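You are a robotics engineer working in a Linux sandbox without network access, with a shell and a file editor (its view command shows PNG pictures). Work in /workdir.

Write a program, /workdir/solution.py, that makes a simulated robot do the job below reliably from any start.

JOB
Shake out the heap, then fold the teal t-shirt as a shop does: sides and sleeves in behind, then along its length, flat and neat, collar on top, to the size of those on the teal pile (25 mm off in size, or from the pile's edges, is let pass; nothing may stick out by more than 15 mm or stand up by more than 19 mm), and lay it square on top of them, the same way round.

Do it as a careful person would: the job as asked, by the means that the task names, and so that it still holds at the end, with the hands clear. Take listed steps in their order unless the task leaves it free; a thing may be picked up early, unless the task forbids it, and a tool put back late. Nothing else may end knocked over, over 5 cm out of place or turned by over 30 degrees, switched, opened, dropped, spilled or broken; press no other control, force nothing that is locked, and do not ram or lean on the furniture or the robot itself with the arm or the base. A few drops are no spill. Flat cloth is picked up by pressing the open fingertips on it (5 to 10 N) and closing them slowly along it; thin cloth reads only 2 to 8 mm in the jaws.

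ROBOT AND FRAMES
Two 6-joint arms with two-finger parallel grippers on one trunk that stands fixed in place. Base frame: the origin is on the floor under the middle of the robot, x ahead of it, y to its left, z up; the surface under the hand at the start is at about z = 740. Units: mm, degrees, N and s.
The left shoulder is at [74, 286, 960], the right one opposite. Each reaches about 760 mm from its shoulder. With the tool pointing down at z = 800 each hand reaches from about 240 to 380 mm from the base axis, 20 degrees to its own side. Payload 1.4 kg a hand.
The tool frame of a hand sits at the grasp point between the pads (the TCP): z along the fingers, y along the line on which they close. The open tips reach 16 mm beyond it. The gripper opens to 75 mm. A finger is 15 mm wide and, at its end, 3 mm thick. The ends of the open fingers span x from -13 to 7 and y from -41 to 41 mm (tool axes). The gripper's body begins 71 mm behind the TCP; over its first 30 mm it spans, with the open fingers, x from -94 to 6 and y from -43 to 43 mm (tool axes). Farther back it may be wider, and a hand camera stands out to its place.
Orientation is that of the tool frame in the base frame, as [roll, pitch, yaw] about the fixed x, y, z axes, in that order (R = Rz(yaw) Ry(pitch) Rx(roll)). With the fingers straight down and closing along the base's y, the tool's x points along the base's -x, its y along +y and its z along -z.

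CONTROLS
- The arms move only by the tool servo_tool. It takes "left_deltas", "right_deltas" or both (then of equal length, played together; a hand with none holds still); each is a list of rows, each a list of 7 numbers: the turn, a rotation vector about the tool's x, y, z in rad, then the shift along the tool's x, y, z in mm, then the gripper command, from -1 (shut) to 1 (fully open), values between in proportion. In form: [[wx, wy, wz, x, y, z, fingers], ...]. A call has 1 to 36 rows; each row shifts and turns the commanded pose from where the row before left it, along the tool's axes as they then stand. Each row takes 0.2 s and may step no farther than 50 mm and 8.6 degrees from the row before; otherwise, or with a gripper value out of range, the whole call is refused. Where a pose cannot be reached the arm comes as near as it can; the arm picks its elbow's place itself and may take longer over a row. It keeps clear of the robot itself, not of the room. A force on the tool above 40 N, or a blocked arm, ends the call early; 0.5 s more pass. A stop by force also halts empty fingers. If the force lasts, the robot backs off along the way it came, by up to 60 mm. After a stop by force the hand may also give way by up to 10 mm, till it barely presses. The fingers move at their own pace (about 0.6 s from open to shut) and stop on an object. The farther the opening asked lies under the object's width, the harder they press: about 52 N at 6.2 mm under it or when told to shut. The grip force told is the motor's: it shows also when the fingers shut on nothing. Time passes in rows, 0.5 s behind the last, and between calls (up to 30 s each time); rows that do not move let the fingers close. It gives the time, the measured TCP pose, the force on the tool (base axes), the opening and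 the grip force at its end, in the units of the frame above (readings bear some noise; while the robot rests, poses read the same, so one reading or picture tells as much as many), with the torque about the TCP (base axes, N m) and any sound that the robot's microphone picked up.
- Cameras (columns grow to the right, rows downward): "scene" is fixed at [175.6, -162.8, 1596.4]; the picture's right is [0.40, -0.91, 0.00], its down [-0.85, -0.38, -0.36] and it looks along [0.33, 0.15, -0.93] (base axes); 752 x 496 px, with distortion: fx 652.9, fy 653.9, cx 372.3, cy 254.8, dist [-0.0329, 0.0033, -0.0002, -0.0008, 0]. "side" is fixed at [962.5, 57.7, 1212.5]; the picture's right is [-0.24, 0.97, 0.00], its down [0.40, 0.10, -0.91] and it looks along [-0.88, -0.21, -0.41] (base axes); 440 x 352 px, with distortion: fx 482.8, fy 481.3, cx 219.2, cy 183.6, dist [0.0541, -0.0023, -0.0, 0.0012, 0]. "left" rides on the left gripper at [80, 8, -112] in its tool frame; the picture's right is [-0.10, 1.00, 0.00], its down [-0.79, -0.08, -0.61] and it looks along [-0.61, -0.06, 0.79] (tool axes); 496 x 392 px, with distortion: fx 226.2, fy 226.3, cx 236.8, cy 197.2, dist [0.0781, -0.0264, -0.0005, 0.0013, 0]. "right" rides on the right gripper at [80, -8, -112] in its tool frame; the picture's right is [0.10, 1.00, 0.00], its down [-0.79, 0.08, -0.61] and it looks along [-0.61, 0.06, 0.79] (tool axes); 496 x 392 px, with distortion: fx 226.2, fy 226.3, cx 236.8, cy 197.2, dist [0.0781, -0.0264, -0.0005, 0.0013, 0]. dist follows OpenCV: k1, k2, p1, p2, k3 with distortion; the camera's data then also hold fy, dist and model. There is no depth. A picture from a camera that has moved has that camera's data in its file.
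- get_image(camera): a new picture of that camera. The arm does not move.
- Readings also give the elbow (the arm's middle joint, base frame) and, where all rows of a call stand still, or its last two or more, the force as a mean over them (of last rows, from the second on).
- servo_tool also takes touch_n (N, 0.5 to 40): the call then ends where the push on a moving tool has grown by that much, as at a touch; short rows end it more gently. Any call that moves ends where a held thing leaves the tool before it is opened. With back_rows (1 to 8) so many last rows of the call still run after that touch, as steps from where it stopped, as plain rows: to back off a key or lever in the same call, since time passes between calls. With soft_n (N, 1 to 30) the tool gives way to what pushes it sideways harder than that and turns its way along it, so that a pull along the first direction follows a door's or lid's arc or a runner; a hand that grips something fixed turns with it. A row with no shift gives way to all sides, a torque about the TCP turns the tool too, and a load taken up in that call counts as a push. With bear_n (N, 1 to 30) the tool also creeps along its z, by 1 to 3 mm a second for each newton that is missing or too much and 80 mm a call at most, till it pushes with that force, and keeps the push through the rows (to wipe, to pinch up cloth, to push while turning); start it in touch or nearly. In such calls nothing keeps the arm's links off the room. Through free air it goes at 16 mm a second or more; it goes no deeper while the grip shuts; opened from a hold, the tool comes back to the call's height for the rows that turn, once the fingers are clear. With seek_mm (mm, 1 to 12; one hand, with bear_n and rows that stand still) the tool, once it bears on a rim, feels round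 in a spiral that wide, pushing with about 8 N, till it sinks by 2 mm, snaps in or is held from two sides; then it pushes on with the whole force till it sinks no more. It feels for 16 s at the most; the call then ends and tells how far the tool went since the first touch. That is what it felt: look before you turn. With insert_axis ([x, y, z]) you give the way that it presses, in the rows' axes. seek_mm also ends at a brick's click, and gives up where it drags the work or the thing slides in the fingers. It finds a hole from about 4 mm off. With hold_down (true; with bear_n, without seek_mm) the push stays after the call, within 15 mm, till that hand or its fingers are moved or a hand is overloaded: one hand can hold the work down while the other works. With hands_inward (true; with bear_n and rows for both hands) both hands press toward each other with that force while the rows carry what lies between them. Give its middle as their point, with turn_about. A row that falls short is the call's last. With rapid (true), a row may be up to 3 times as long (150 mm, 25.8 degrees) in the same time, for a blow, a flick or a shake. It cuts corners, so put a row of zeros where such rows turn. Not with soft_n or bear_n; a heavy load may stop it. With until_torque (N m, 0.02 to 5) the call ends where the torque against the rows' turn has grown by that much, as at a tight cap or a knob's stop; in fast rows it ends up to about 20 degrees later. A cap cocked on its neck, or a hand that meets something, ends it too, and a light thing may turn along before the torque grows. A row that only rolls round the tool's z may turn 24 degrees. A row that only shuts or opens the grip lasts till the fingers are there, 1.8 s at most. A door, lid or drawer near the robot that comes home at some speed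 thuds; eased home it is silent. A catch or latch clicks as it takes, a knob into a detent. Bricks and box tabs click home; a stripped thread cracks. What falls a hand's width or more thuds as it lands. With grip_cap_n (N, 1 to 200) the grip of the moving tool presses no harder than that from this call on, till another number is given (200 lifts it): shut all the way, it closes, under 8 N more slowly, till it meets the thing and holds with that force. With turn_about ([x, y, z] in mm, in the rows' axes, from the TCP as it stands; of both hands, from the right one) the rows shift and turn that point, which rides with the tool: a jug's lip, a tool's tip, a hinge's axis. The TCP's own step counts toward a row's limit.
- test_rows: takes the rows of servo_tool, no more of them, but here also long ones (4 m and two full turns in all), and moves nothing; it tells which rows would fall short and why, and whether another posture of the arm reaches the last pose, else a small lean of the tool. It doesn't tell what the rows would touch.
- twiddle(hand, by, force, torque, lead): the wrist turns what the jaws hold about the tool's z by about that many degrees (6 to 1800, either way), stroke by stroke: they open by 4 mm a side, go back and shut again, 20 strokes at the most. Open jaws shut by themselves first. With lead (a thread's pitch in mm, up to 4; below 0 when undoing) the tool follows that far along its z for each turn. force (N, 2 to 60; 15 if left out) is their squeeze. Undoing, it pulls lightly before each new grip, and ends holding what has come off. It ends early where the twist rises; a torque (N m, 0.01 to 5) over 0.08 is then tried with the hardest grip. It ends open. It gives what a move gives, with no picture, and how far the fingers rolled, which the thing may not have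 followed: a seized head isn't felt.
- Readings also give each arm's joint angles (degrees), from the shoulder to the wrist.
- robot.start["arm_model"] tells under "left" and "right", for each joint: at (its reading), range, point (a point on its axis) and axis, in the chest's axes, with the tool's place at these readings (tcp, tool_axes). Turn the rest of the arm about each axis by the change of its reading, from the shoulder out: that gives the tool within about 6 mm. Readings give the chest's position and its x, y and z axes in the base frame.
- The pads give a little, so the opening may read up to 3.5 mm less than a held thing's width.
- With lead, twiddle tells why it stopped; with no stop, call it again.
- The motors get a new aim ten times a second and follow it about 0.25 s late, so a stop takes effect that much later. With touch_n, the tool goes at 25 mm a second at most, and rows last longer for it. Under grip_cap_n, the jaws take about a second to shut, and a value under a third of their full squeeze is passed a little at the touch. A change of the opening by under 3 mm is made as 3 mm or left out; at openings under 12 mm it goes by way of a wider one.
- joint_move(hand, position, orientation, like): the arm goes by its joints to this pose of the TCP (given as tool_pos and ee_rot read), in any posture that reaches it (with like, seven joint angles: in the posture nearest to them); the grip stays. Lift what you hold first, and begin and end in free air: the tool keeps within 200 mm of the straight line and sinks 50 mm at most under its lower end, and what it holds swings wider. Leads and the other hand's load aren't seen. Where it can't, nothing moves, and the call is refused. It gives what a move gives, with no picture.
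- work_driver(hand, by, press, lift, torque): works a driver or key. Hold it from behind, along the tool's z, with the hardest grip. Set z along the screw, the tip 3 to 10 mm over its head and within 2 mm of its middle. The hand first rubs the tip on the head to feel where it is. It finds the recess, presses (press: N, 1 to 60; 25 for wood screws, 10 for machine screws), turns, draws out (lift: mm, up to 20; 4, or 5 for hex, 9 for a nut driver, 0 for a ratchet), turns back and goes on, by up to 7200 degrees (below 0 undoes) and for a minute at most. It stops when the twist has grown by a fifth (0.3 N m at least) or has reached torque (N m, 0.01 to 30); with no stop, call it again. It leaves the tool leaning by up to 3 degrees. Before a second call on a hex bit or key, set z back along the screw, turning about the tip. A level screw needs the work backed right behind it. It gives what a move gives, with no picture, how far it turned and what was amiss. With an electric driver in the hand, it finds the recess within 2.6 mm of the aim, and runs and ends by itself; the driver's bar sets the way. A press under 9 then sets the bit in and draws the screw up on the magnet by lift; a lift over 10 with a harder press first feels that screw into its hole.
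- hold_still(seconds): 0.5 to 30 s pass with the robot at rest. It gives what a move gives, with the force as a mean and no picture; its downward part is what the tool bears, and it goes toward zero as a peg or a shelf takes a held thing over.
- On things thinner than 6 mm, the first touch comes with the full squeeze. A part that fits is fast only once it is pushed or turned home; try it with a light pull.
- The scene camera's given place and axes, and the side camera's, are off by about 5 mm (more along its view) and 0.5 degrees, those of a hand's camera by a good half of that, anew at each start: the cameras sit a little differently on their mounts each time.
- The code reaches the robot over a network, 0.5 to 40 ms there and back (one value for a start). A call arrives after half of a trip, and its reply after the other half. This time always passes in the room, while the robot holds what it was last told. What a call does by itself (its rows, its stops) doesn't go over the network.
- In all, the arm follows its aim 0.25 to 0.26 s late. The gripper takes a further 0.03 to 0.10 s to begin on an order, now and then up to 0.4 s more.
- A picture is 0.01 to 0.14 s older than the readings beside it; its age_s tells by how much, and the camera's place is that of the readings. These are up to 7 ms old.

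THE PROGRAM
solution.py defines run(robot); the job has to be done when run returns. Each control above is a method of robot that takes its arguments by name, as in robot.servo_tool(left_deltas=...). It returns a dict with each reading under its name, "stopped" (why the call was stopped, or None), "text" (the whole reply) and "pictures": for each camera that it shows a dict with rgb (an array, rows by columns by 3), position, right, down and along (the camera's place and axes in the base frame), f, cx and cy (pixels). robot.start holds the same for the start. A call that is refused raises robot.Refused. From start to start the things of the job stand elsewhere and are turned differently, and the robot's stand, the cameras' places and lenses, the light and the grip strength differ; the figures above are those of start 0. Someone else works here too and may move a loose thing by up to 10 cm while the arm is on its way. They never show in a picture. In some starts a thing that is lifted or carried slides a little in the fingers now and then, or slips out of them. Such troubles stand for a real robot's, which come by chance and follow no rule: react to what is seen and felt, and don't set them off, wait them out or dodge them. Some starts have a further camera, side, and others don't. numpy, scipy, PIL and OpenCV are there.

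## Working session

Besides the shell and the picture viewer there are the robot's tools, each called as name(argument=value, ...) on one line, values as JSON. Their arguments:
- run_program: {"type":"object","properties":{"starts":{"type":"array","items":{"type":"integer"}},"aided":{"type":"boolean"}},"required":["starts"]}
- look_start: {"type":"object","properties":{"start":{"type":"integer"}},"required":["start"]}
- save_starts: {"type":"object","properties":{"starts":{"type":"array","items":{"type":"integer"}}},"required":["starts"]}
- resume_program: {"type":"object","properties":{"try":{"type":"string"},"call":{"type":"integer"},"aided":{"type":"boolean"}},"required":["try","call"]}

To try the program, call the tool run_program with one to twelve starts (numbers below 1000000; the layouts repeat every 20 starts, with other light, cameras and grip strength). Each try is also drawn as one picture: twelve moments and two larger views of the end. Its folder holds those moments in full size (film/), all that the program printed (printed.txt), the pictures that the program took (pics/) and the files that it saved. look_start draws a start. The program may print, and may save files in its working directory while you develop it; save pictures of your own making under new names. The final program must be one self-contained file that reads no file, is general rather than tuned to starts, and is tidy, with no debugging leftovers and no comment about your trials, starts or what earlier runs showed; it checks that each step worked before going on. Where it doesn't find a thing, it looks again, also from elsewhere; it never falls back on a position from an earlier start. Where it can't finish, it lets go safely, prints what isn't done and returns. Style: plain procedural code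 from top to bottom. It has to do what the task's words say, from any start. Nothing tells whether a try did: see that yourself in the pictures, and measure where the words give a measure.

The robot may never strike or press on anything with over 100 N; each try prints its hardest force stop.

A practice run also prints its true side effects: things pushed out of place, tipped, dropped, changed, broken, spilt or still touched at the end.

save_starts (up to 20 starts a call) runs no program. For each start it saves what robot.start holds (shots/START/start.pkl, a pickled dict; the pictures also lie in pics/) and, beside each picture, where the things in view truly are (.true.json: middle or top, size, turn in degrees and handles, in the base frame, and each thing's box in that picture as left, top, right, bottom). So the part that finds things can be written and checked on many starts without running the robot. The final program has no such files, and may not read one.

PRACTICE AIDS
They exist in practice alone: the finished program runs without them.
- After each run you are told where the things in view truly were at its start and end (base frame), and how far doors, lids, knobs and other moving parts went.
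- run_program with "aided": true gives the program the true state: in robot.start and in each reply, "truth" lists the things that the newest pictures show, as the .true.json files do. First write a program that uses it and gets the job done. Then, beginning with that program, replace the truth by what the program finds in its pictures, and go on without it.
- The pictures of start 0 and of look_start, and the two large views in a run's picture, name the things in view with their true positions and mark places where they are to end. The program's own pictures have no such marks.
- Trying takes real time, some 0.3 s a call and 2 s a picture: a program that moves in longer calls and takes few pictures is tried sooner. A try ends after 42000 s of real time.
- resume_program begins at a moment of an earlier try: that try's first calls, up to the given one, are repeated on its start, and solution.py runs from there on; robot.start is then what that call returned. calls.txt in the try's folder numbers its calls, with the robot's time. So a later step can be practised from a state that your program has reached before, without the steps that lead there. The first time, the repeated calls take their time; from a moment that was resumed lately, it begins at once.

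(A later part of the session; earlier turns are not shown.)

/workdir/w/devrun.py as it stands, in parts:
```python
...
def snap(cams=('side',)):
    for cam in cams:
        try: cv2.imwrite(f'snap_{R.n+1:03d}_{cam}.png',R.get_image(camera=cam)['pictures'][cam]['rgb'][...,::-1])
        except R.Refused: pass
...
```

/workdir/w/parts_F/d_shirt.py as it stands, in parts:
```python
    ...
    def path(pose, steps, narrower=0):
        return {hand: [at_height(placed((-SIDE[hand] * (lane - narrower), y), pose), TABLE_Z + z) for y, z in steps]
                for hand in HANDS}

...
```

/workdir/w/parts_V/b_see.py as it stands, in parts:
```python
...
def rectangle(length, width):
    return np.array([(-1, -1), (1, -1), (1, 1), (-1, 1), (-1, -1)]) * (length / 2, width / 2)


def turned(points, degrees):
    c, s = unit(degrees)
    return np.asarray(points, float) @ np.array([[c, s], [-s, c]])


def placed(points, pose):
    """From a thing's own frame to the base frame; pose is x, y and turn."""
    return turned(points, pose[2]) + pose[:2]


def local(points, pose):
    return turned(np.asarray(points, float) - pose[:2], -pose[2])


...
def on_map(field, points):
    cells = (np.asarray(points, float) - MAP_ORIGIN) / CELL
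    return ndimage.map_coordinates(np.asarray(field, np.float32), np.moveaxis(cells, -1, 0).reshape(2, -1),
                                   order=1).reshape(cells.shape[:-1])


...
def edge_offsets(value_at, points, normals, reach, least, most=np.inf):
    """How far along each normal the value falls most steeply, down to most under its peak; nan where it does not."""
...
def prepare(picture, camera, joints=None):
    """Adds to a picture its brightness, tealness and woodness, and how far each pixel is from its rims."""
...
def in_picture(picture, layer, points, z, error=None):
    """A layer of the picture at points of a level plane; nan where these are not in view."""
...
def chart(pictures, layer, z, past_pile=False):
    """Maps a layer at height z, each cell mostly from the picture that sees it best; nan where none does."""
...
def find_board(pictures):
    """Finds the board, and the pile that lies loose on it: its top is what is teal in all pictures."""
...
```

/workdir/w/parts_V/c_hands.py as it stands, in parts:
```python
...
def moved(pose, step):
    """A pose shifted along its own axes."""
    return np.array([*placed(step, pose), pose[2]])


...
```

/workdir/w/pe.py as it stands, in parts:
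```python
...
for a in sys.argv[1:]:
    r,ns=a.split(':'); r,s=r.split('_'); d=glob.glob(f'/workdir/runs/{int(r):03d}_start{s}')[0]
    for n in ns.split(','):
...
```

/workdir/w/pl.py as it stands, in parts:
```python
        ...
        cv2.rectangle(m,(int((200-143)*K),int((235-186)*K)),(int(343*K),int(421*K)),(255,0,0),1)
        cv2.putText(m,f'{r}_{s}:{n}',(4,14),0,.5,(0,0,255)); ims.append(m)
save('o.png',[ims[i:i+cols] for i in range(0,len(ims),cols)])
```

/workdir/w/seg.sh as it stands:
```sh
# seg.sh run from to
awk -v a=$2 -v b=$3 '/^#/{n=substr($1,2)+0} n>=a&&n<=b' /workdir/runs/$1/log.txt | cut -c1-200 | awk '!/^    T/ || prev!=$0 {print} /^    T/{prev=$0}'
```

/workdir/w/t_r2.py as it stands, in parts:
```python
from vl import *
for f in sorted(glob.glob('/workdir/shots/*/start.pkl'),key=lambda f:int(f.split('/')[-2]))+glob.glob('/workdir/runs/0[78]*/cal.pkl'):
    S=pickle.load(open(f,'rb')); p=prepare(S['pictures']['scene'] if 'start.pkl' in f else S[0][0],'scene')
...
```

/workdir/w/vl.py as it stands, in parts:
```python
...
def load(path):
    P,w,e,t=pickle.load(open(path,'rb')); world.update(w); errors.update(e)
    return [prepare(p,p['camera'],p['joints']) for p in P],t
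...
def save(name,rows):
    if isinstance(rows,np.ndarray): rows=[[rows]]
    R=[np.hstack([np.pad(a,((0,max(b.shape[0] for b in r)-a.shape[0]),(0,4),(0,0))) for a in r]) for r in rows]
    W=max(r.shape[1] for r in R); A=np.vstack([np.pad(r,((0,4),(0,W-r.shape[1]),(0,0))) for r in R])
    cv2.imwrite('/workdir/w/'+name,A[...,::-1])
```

```bash
cd /workdir/w && ls ../runs/092_start176/snap_3[4-9]* ../runs/092_start176/snap_40* | sed 's/.*snap_//' | tr '\n' ' '; echo; ls ../runs/092_start278/snap_4[3-9]* ../runs/092_start278/snap_50* | sed 's/.*snap_//' | tr '\n' ' '; echo;  ls ../runs/092_start274/snap_3[4-9]* ../runs/092_start274/snap_4* | sed 's/.*snap_//' | tr '\n' ' '; echo; cd ..; sh w/seg.sh 092_start278 435 500 | cut -c1-200; cat w/sp.py
```

```text
345_side.png 346_scene.png 348_side.png 349_scene.png 352_side.png 353_scene.png 355_side.png 356_scene.png 358_side.png 359_scene.png 361_side.png 362_scene.png 364_side.png 365_scene.png 368_side.png 369_scene.png 372_side.png 373_scene.png 376_side.png 377_scene.png 379_side.png 380_scene.png 382_side.png 383_scene.png 404_side.png 405_scene.png 
440_side.png 441_scene.png 443_side.png 444_scene.png 447_side.png 448_scene.png 450_side.png 451_scene.png 453_side.png 454_scene.png 456_side.png 457_scene.png 459_side.png 460_scene.png 463_side.png 464_scene.png 467_side.png 468_scene.png 471_side.png 472_scene.png 474_side.png 475_scene.png 477_side.png 478_scene.png 499_side.png 500_scene.png 
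354_side.png 355_scene.png 357_side.png 358_scene.png 361_side.png 362_scene.png 364_side.png 365_scene.png 367_side.png 368_scene.png 370_side.png 371_scene.png 373_side.png 374_scene.png 377_side.png 378_scene.png 381_side.png 382_scene.png 385_side.png 386_scene.png 388_side.png 389_scene.png 391_side.png 392_scene.png 413_side.png 414_scene.png 
#435 4r 509.5s 8R  |l 336,261,1113 e1,-1,2 F2,-0,2 w0.0 |r 338,-302,1110 e1,-2,-1 F2,-1,2 w0.0
LOOK 435
follow [614.5  44.3   0.2] [615.1  43.8   0.3] 1.0
#436 4r 512.1s 7R  |l 647,220,848 e4,-0,8 F2,1,2 w45.6 |r 638,-130,856 e4,-3,9 F-2,-1,1 w44.6
#437 2r 513.0s 2  |l 645,220,797 e3,-0,9 F-5,-1,2 w45.6 |r 636,-132,802 e2,-4,7 F-5,-0,2 w44.6
#438 2r 514.1s 3  |l 643,219,773 e1,-2,22 F-7,0,5 w45.4 |r 637,-130,780 e4,-3,22 F-6,-2,5 w44.4
#439 4r 515.9s 6  |l 648,203,774 e4,10,3 F2,2,1 w45.4 |r 642,-115,783 e7,-16,4 F-1,-3,2 w44.4
#442 32r 517.3s 4  |l 650,170,774 e3,5,3 F1,1,-0 w45.4 |r 639,-72,785 e1,-2,6 F-3,-0,1 w44.6
#445 40r 519.1s 1  |l 648,167,774 e1,2,3 F-2,0,1 w6.0 |r 640,-72,785 e3,-2,6 F-2,-0,0 w7.2
grips {'left': array([ 35.5, 122.4, 746.1]), 'right': array([  36.6, -122.1,  745.8])}
#446 43r 520.9s 6  |l 619,180,846 e1,-2,-9 F4,-0,-2 w6.0 |r 610,-84,854 e0,4,-8 F3,2,-2 w7.2
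#449 59r 523.5s 10  |l 425,182,1000 e1,-4,-0 F3,-1,-1 w6.0 |r 434,-79,1005 e4,2,-3 F3,1,-2 w7.2
#452 26r 524.7s 3  |l 359,178,1001 e3,-4,-0 F3,-1,-0 w6.0 |r 365,-84,1006 e3,1,-2 F1,0,-1 w7.0
#455 57r 527.2s 9  |l 242,166,879 e5,-3,6 F2,1,0 w6.0 |r 249,-79,882 e3,3,4 F1,1,1 w6.7
#458 41r 528.6s 4R  |l 211,162,830 e7,-5,7 F0,-1,2 w6.0 |r 220,-78,830 e5,4,6 F-1,0,1 w6.7
#461 25r 529.6s 1  |r 218,-80,828 e2,3,4 F-1,-0,0 w29.8
#462 40r 531.4s 6  |r 226,-154,872 e-2,-0,-1 F0,0,-1 w29.8
#465 22r 532.3s 1  |r 226,-154,872 e-2,-0,-1 F-0,0,-1 w0.0
#466 42r 533.9s 5  |r 221,-62,819 e3,2,5 F-1,-1,3 w0.0
#469 22r 534.9s 1  |l 207,164,828 e3,-3,5 F-0,1,1 w30.0
#470 29r 536.6s 6R  |l 210,232,871 e-2,-1,-1 F2,-0,-1 w30.0
#473 15r 537.8s 3  |r 216,-66,874 e-2,-2,-2 F0,-0,-2 w0.0
#476 2r 539.9s 6  |l 416,252,1041 e0,-2,2 F-2,0,-1 w30.0 |r 414,-185,1040 e1,-1,1 F-4,0,-1 w0.0
#479 2r 541.4s 4R  |l 336,258,1113 e1,-3,2 F1,1,-1 w30.0 |r 339,-298,1112 e2,2,1 F2,1,2 w0.0
MARK stack 479 05:17:50
#480 2r 543.3s 7R  |l 242,163,921 e3,-1,5 F0,-0,1 w74.9 |r 468,-64,930 e1,0,6 F-3,-0,-0 w74.9
#481 1r 544.2s 2  |l 241,164,869 e2,-1,4 F0,-0,2 w74.9 |r 468,-63,878 e2,1,7 F1,-0,1 w74.9
#482 17r 546.0s 6  |l 238,164,865 e-2,-1,1 F-0,0,-1 w74.9 |r 464,-66,864 e-2,-1,-7 F0,-0,-2 w74.9
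#483 18r 548.0s 7  |l 241,92,862 e-1,1,-2 F-0,0,-1 w74.9 |r 460,10,862 e-2,-2,-10 F-1,0,-2 w74.9
#484 20r 550.4s 9  |l 345,152,863 e-3,-2,-1 F2,0,-1 w74.9 |r 354,-55,867 e-1,-2,-5 F0,0,-2 w74.9
#485 20r 552.9s 9R  |l 459,100,859 e0,0,-5 F1,-0,-1 w74.9 |r 244,4,867 e-2,-1,-4 F-0,1,-2 w74.9
#486 19r 554.9s 7  |l 455,171,859 e-1,-1,-5 F0,0,-2 w74.9 |r 250,-68,865 e-1,1,-5 F1,0,-1 w74.9
#487 27r 557.1s 8  |l 367,178,863 e1,-2,-1 F-0,0,-1 w74.9 |r 335,-2,866 e-0,-2,-5 F1,-0,-2 w74.9
#488 23r 559.1s 7  |l 367,105,864 e-3,-1,0 F1,1,-1 w74.9 |r 338,-78,864 e-3,-0,-5 F1,-1,-2 w74.9
#489 4r 561.4s 9R  |l 337,259,1109 e3,-3,-2 F-1,-0,-2 w74.9 |r 339,-297,1108 e2,3,-3 F-1,0,-1 w74.9
#490 1r 562.1s 0  |l 336,259,1111 e2,-2,-0 F1,-0,1 w74.9 |r 339,-297,1108 e2,3,-3 F-0,-0,-1 w74.9
#491 1r 562.8s 0  |l 336,259,1111 e2,-2,-0 F0,-1,0 w74.9 |r 338,-298,1109 e1,2,-2 F1,1,-0 w74.9
#492 2r 564.5s 6R  |l 212,294,829 e3,1,1 F-0,0,0 w74.9 |r 234,-209,830 e2,0,1 F1,0,1 w74.9
#495 2r 566.6s 7R  |l 379,346,826 e3,3,0 F0,1,1 w74.9 |r 408,-260,832 e5,-2,5 F1,0,-0 w74.9
#498 3r 569.0s 8R  |l 337,261,1106 e3,-1,-5 F0,1,-2 w74.9 |r 337,-301,1107 e0,-1,-4 F2,-1,-1 w74.9
PEEK 498
MARK pat_flat 500 05:20:34
import sys,glob,cv2,numpy as np
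cols,sc=int(sys.argv[1]),float(sys.argv[2]); ims=[]
for g in sys.argv[3:]:
    for f in sorted(glob.glob('/workdir/runs/'+g)):
        im=cv2.imread(f); h=int(400*sc); w=int(560*sc); k=min(h/im.shape[0],w/im.shape[1]); im=cv2.resize(im,None,fx=k,fy=k,interpolation=cv2.INTER_CUBIC)
        im=np.clip(im*(215/np.percentile(im,97)),0,255).astype(np.uint8)
        o=np.zeros((h,w,3),np.uint8); o[:im.shape[0],:im.shape[1]]=im[:h,:w]
        cv2.putText(o,f.split('/')[-1].replace('snap_','')[:3],(2,14),0,.5,(0,255,255),1); ims.append(o)
while len(ims)%cols: ims.append(ims[0]*0)
cv2.imwrite('/workdir/w/o2.png',np.vstack([np.hstack(ims[i:i+cols]) for i in range(0,len(ims),cols)]))
```

```bash
cd /workdir/w && python3 sp.py 4 0.85 '092_start278/snap_44[78]*' '092_start278/snap_45*' '092_start278/snap_460*' '092_start278/snap_464*' '092_start278/snap_468*' '092_start278/snap_472*' '092_start278/snap_478*'  '092_start278/snap_499*' '092_start278/snap_500*'
```

```text
(no output)
```

View /workdir/w/o2.png

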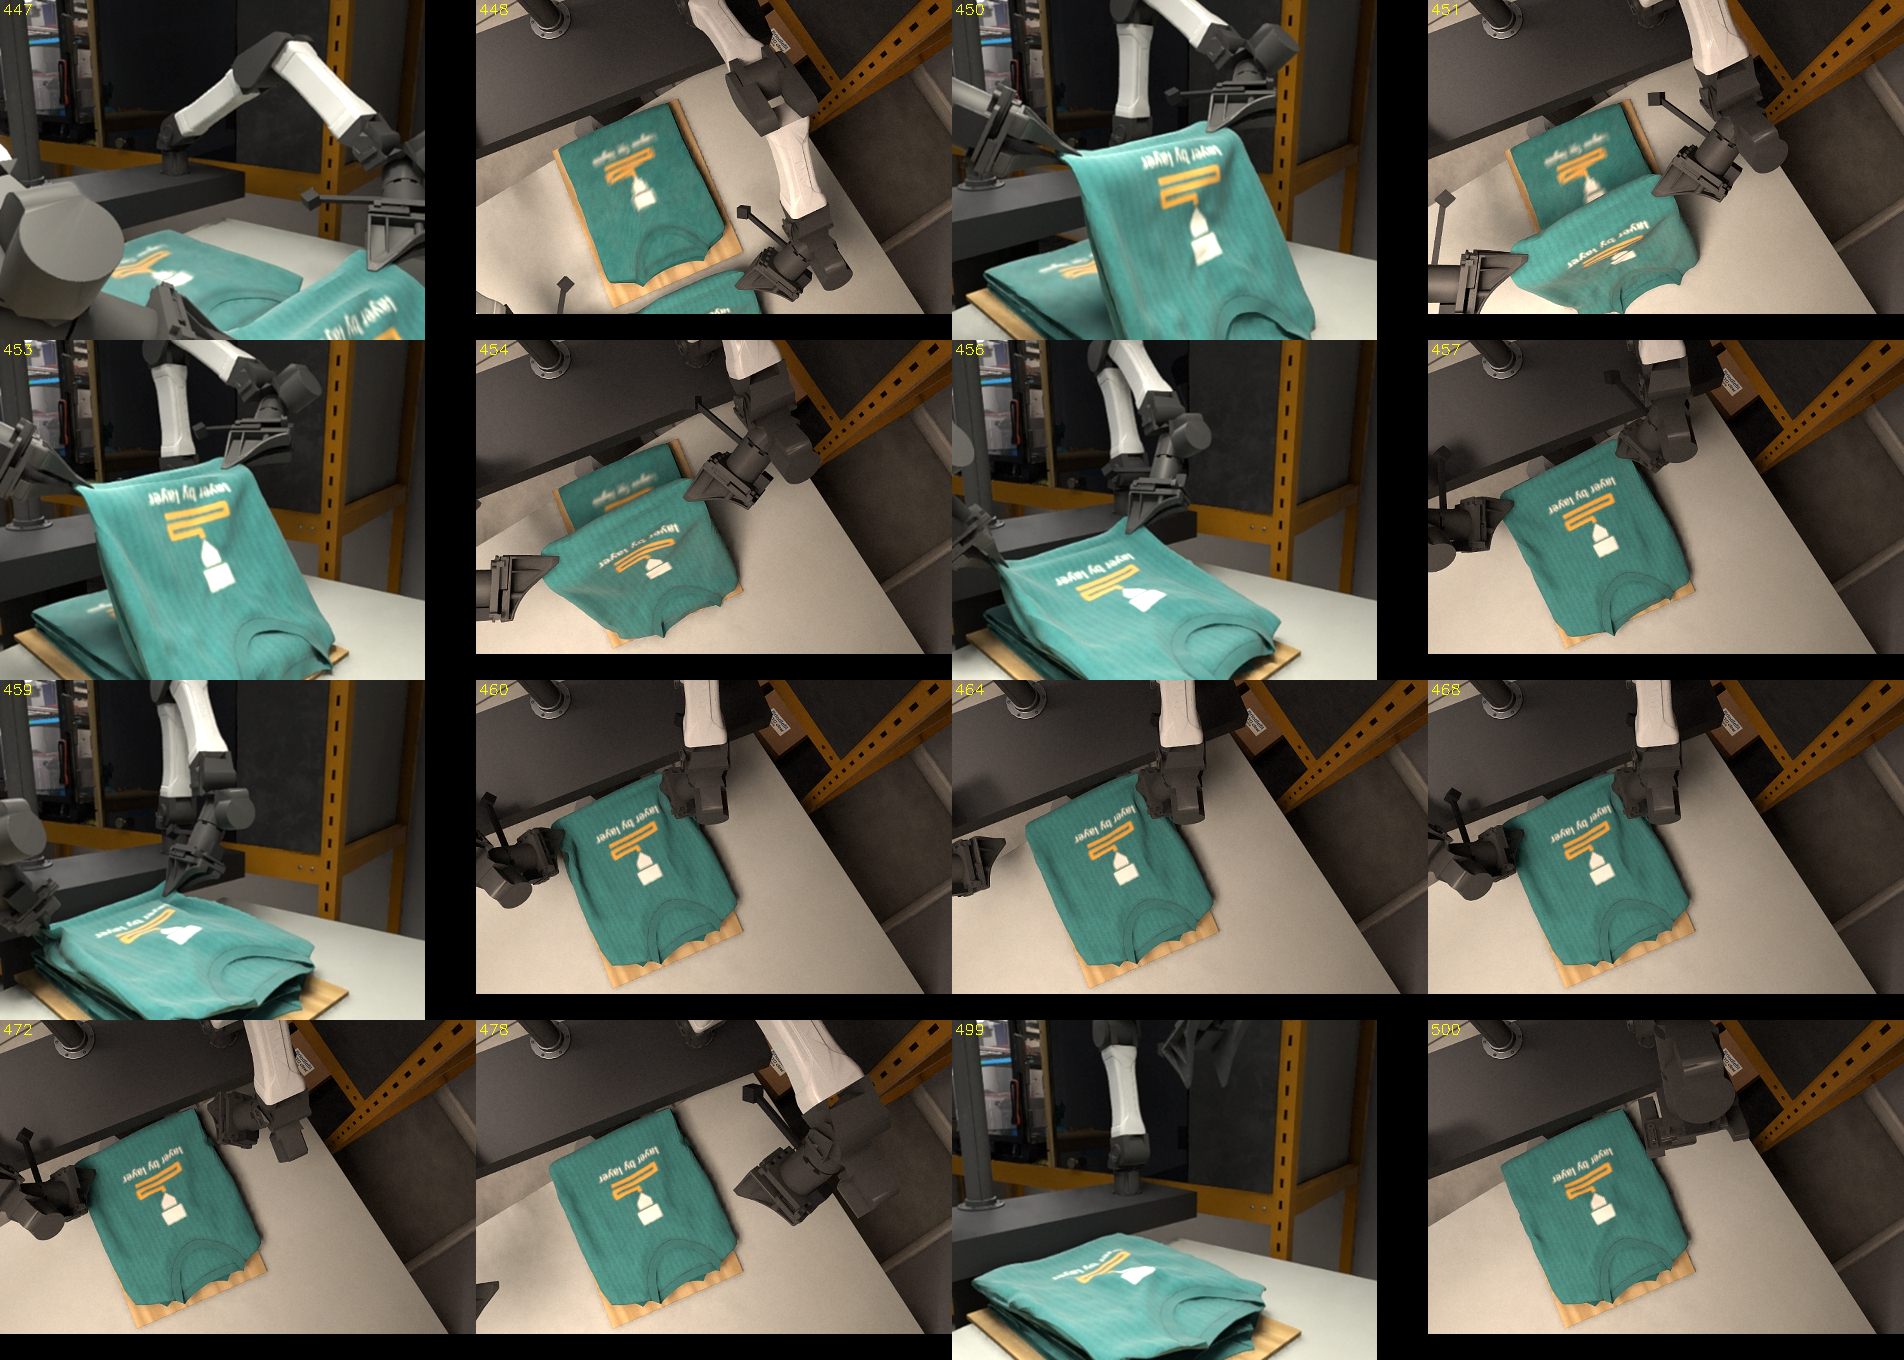

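```bash
cd /workdir/w && cat > ps.py <<'E'
"""ps.py cols run_start:look:snap,snap.. : scene snapshots rectified in the pile's frame"""
from vl import *
args=sys.argv[1:]; cols=int(args.pop(0)); ims=[]
for a in args:
    r,st,ns=a.split(':'); r,s=r.split('_'); d=glob.glob(f'/workdir/runs/{int(r):03d}_start{s}')[0]
    S=pickle.load(open(f'{d}/st/{st}.pkl','rb')); world.update(S['world']); errors.update(S['errors']); p0=pickle.load(open(d+'/cal.pkl','rb'))[0][0]
    for i,n in enumerate(ns.split(',')):
        p=prepare({**p0,'rgb':cv2.imread(f'{d}/snap_{int(n):03d}_scene.png')[...,::-1]},'scene'); K=0.9; z=PILE_Z+(8 if i else -8); pile=world['pile']
        g=np.moveaxis(np.mgrid[245:-235:-1/K,200:-200:-1/K],0,-1); w=placed(g,world['pile'])
        m=(np.nan_to_num(in_picture(p,'colour',w,z)).clip(0,9)**0.8*1.0*255).clip(0,255).astype(np.uint8).copy()
        cv2.rectangle(m,(int((200-143)*K),int((245-186)*K)),(int(343*K),int(431*K)),(255,0,0),1)
        cv2.putText(m,f'{r}_{s}:{n}',(4,14),0,.5,(0,0,255)); ims.append(m); o=[]
        for sgn in (1,-1):
            pts=np.c_[(-150,-75,0,60,110),[143*sgn]*5].astype(float)
            o.append(edge_offsets(lambda q:in_picture(p,'teal',q,z),placed(pts,pile),turned([(0,sgn)]*5,pile[2]),45,.3))
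        print(s,n,local(eye(p)[0][:2],pile).round(),'L',o[0],'R',o[1])
save('o.png',[ims[i:i+cols] for i in range(0,len(ims),cols)])
E
for s in 261 267 282; do ls ../runs/092_start$s/snap_3[4-9]*scene* ../runs/092_start$s/snap_4*scene* | sed 's/.*snap_//;s/_scene.png//' | tr '\n' ' '; echo; done; python3 ps.py 5 92_278:436:441,457,460,478,500 92_176:341:346,362,365,383,405 92_274:350:355,371,374,392,414| sed 's/\. / /g;s/\.\]/]/g;s/nan/ -/g'
```

```text
351 354 358 361 364 367 370 374 378 382 385 388 410 
366 369 373 376 379 382 385 389 393 397 400 403 425 
344 347 351 354 357 360 363 367 371 375 378 381 403 
278 441 [ 97 120] L [-9 -9 -7 -5 -4] R [-5 -8 -5 -3  0]
278 457 [ 97 120] L [-28  11  14  20  19] R [ 5 23 16 12  8]
278 460 [ 97 120] L [-27   5  21  24  24] R [-17   7   7   6   2]
278 478 [ 97 120] L [ 8 16 24 24 24] R [10 10  9  6  1]
278 500 [ 97 120] L [15 19 28 25 23] R [9 7 6 4 2]
176 346 [-220 -164] L [ 2 -3 -2  0  0] R [-16 -12  -5   0   4]
176 362 [-220 -164] L [ 6 32 28 29 22] R [-15  -8  -5   1   5]
176 365 [-220 -164] L [-23   9  24  23  20] R [-33 -15  -3   1   5]
176 383 [-220 -164] L [22 22 28 27 21] R [-2 -4 -3  1  5]
176 405 [-220 -164] L [19 24 28 27 21] R [-2 -3 -4  0  5]
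274 355 [-108   30] L [-11 -10  -7  -4  -2] R [-4 -7 -3  0  3]
274 371 [-108   30] L [ 8 16 20 23 22] R [ 0  2 -4 -4 -1]
274 374 [-108   30] L [-32  -3  18  23  20] R [-31  -5  -5  -4  -1]
274 392 [-108   30] L [15 17 21 24 20] R [ 0 -5 -6 -4 -1]
274 414 [-108   30] L [14 17 24 24 20] R [-5 -3 -6 -4 -1]
```

View /workdir/w/o.png

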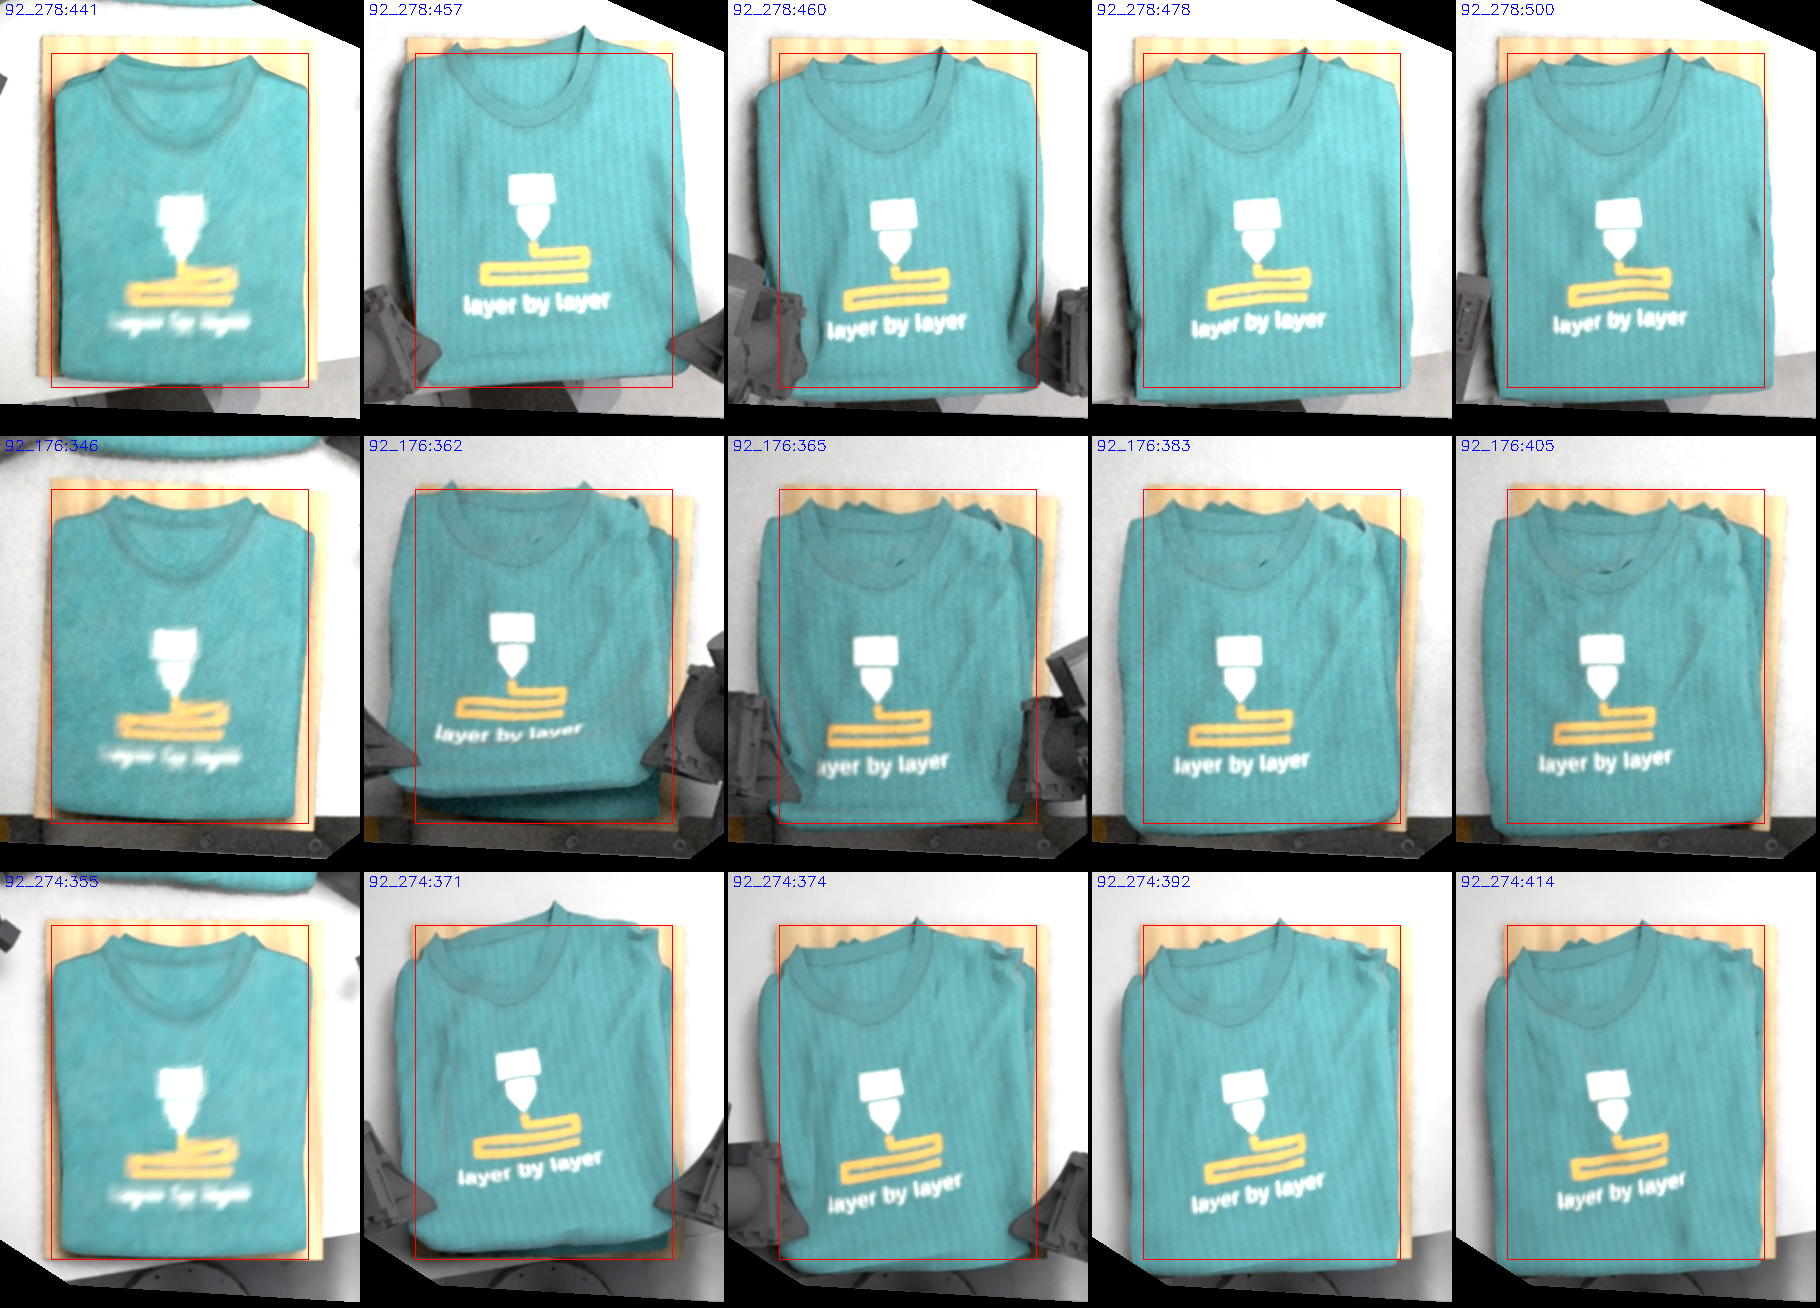

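```bash
cd /workdir/w && python3 - <<'E'
import pickle
S=pickle.load(open('/workdir/runs/091_start243/st/421.pkl','rb'))
for k,v in S['truth'].items(): print(k,v)
E
ls ../runs/092_start176/snap_8[5-9]*scene* ../runs/092_start176/snap_9*scene* | sed 's/.*snap_//;s/_scene.png//' | tr '\n' ' '; echo; ls ../runs/092_start278/snap_9[6-9]*scene* ../runs/092_start278/snap_10*scene* | sed 's/.*snap_//;s/_scene.png//' | tr '\n' ' '; echo;  ls ../runs/091_start243/snap_3[3-9]*scene* ../runs/091_start243/snap_4*scene* | sed 's/.*snap_//;s/_scene.png//' | tr '\n' ' '; echo
```

```text
teal t-shirt {'name': 'teal t-shirt', 'centre': [359.0, 27.0, 798.0], 'corners': [[532.0, 163.0, 801.0], [201.0, 153.0, 794.0], [204.0, -123.0, 794.0], [537.0, -102.0, 794.0]], 'top_z': 820.0, 'own_corners': [[493.0, 120.0, 795.0], [437.0, 4.0, 793.0], [389.0, 19.0, 792.0], [341.0, 48.0, 794.0]], 'lies_open': 0.31, 'neck': [559.0, 57.0, 789.0]}
pile {'name': 'folded teal t-shirt', 'centre': [386.0, 27.0, 777.0], 'size': [286.0, 372.0, 20.0], 'yaw': -86.0, 'tilt': 0, 'foot_top_z': [768.0, 787.0]}
pile2 {'name': 'folded teal t-shirt', 'centre': [392.0, 21.0, 758.0], 'size': [286.0, 372.0, 20.0], 'yaw': -89.0, 'tilt': 0, 'foot_top_z': [748.0, 768.0]}
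shirt board {'name': 'shirt board', 'centre': [394.0, 23.0, 744.0], 'size': [320.0, 390.0, 8.0], 'yaw': -88.0, 'tilt': 0, 'foot_top_z': [740.0, 748.0]}
smoked cupboard door {'name': 'smoked cupboard door', 'centre': [-67.0, 484.0, 1228.0], 'handles': [[-227.0, 468.0, 884.0]], 'moves': 'turns', 'axis': [0.0, 0.0, 1.0], 'pivot': [190.0, 465.0, 860.0], 'now': 0.0, 'shut_open': [0.0, 110.0]}
861 864 868 871 874 877 880 884 888 892 895 898 920 
1000 1004 1007 1010 1032 973 976 980 983 986 989 992 996 
348 351 355 358 361 364 368 372 376 379 382 394 412 
```

```bash
cd /workdir/w && python3 ps.py 4 92_176:856:861,920 92_278:968:973,1032 92_261:346:351,410 92_267:361:366,425 92_282:339:344,403 91_243:343:348,412 | sed 's/\. / /g;s/\.\]/]/g;s/nan/ -/g'; python3 - <<'E'
import pickle,glob,re,numpy as np,sys
sys.path.insert(0,'/workdir/w'); from vl import *
for d in sorted(glob.glob('/workdir/runs/0[89]*')):
    o=[]
    for f in sorted(glob.glob(d+'/look_*')):
        P,w,e,t=pickle.load(open(f,'rb'))
        if len(P)!=4 or 'pile' not in t or abs(t['pile']['centre'][1])>90 or t['teal t-shirt']['centre'][2]>775: continue
        try:
            P,t=load(f); find_board(P)
        except Exception as ex: continue
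        p=t['pile']; b=t['shirt board']; print(f[14:],'pile',local(p['centre'][:2],world['pile']),round(p['yaw']+90-world['pile'][2],1),'board',local(b['centre'][:2],world['board']),round(b['yaw']+90-world['board'][2],1))
E
```

```text
176 861 [-224 -143] L [ 1 -3 -2  0  0] R [-16 -10  -3   1   6]
176 920 [-224 -143] L [16 17 25 23 20] R [ 1  1 -4  1  6]
278 973 [ 97 122] L [-10  -9  -7  -5  -4] R [-5 -8 -4 -2  1]
278 1032 [ 97 122] L [11 14 22 27 16] R [14 11  9  7  0]
261 351 [-130 -129] L [ 4 -1  0  2  1] R [-18 -14  -6  -1   4]
261 410 [-130 -129] L [14 15 25 25 17] R [1 0 0 3 3]
267 366 [-213   27] L [  - -12 -11 -10 -11] R [-11 -10  -2   3   7]
267 425 [-213   27] L [ -  2 10 10  8] R [18 15 15  9  3]
282 344 [-91 127] L [ 3 -1 -1  0 -1] R [-17 -17 -10  -5   0]
282 403 [-91 127] L [ 5 11 15 18 20] R [-4  2  3  4  2]
243 348 [ -57 -127] L [ 0 -5 -3 -2 -2] R [-16 -11  -3   1   6]
243 412 [ -57 -127] L [11 13 15 11  1] R [-6  1  5  4  6]
080_start156/look_269.pkl pile [-0.6  4. ] -1.5 board [-0.3 -1.5] 0.4
080_start156/look_276.pkl pile [-0.7  3.8] -1.6 board [-0.1 -1.6] 0.4
083_start165/look_276.pkl pile [-1.4 -3.4] 0.7 board [ 1.7 -0.4] 0.4
083_start165/look_283.pkl pile [-1.7 -3.5] 0.6 board [ 1.5 -0.3] 0.5
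085_start203/look_305.pkl pile [ 1.3 -1.3] 0.4 board [2.8 0.2] -0.2
085_start203/look_312.pkl pile [ 1.3 -1.2] 0.4 board [2.4 0.3] -0.2
089_start224/look_335.pkl pile [ 1.2 -0.6] -0.0 board [0.9 1.2] -0.4
089_start224/look_342.pkl pile [1.  2.5] -0.7 board [1.1 1.3] -0.4
089_start232/look_368.pkl pile [-3.4 -0.6] 0.3 board [-1.5  0.2] 0.2
089_start232/look_385.pkl pile [-2.3 -0.9] 0.7 board [-1.5 -0.1] 0.3
089_start232/look_392.pkl pile [-2.9 -1.1] 0.7 board [-1.7 -0.4] 0.3
091_start243/look_335.pkl pile [3.  4.2] -1.0 board [2.3 0.6] -0.2
091_start243/look_342.pkl pile [3.  3.7] -1.1 board [2.3 0.4] -0.3
091_start254/look_355.pkl pile [-0.2  5.2] -1.2 board [0.2 1.1] -0.6
091_start254/look_373.pkl pile [-1.8  1.4] 1.2 board [-1.   0.8] -0.5
091_start254/look_380.pkl pile [-1.5  1.9] 1.0 board [-1.6  1. ] -0.6
```

View /workdir/w/o.png

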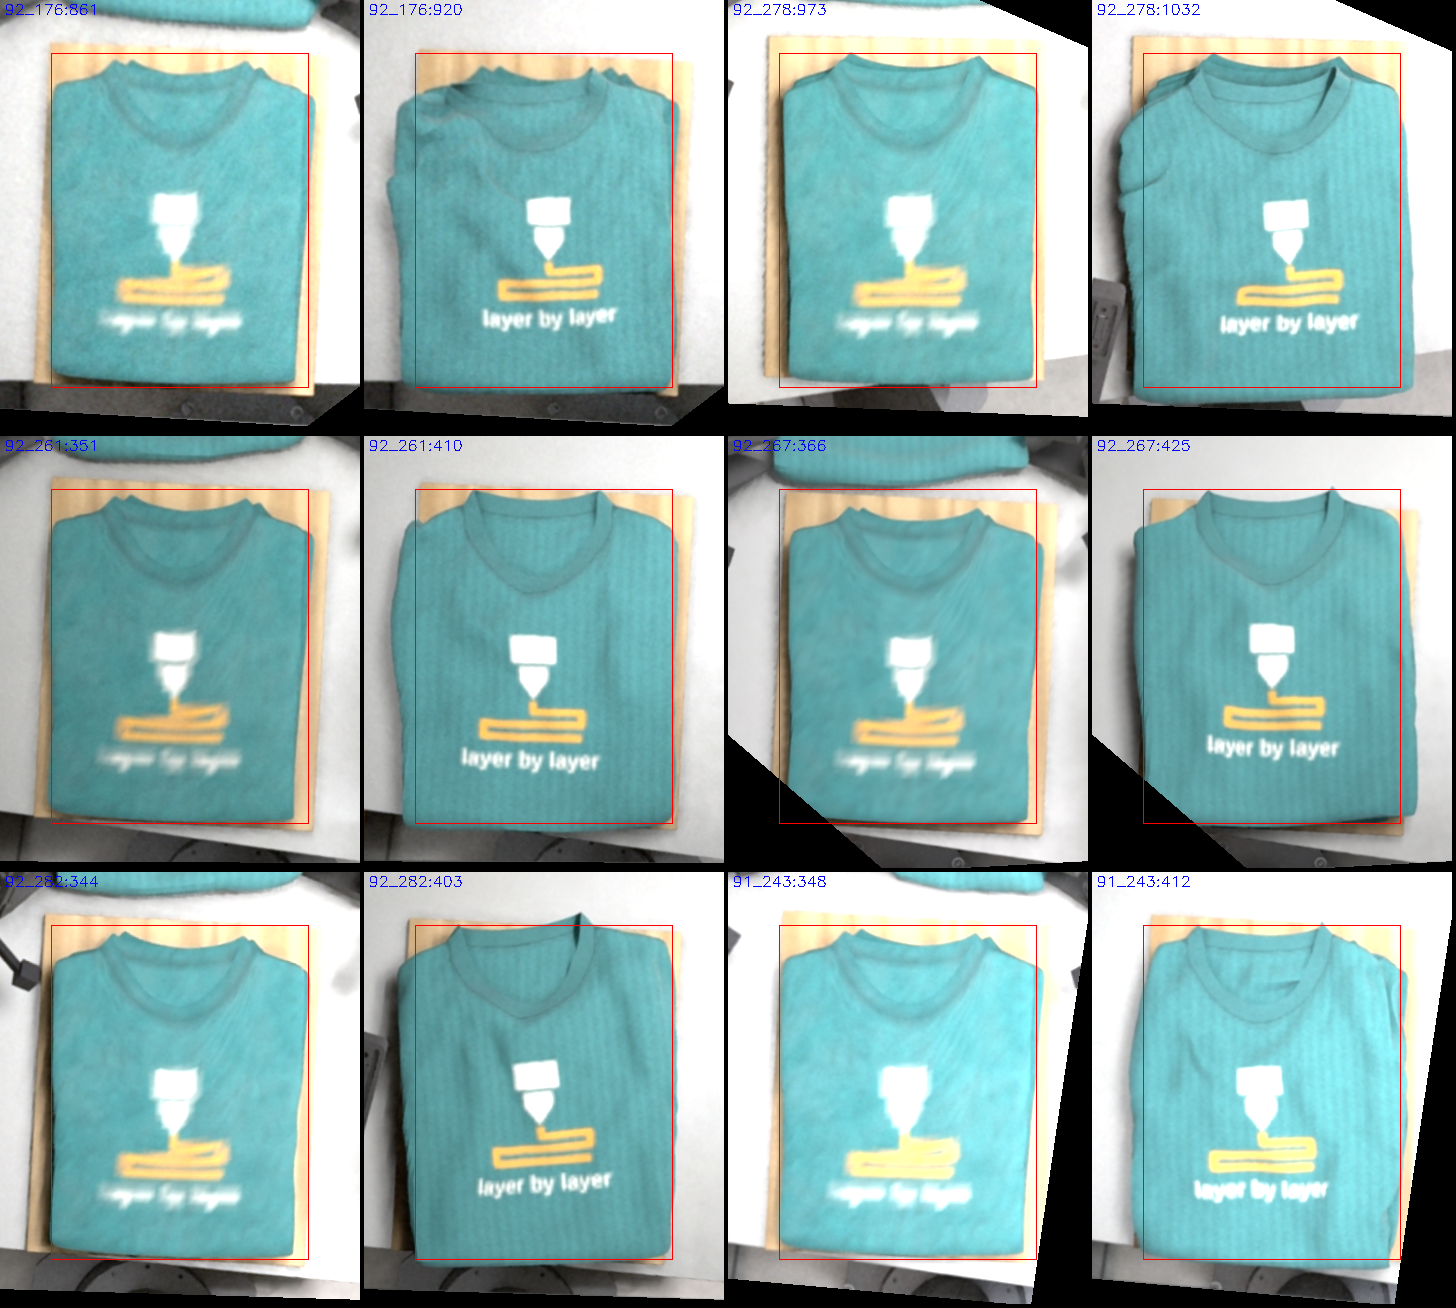

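```bash
cd /workdir/w && cat > pc.py <<'E'
from vl import *
import re
rows=[[],[]]
for s,lk,pk,st,sn in ((282,219,(365.8,7.3,6.2),339,403),(274,230,(396.9,53.6,-.7),350,414),(261,228,(387.5,-13.7,3.6),346,410),(176,221,(375,14,6.2),341,405)):
    d=f'/workdir/runs/092_start{s}'; P,t=load(f'{d}/look_{lk}.pkl'); K=1.2
    g=np.moveaxis(np.mgrid[225:-215:-1/K,190:-190:-1/K],0,-1)
    c=chart(P,'colour',TABLE_Z+14); w=placed(g,moved(np.array(pk),(186,0)))
    a=np.dstack([on_map(np.nan_to_num(c[...,k]),w) for k in range(3)])
    S=pickle.load(open(f'{d}/st/{st}.pkl','rb')); world.update(S['world']); p0=pickle.load(open(d+'/cal.pkl','rb'))[0][0]
    p=prepare({**p0,'rgb':cv2.imread(f'{d}/snap_{sn:03d}_scene.png')[...,::-1]},'scene'); b=np.nan_to_num(in_picture(p,'colour',placed(g,world['pile']),PILE_Z+14))
    for r,m in zip(rows,(a,b)):
        m=m[...,1]; med=np.median(m[150:400,100:350]); m=((m/med-0.55)*290).clip(0,255).astype(np.uint8); m=np.dstack([m]*3).copy()
        cv2.rectangle(m,(int((190-143)*K),int((225-186)*K)),(int(333*K),int(411*K)),(255,0,0),1); cv2.putText(m,f'{s}',(4,14),0,.5,(0,0,255)); r.append(m)
save('o.png',rows)
E
python3 pc.py
```

```text
(no output)
```

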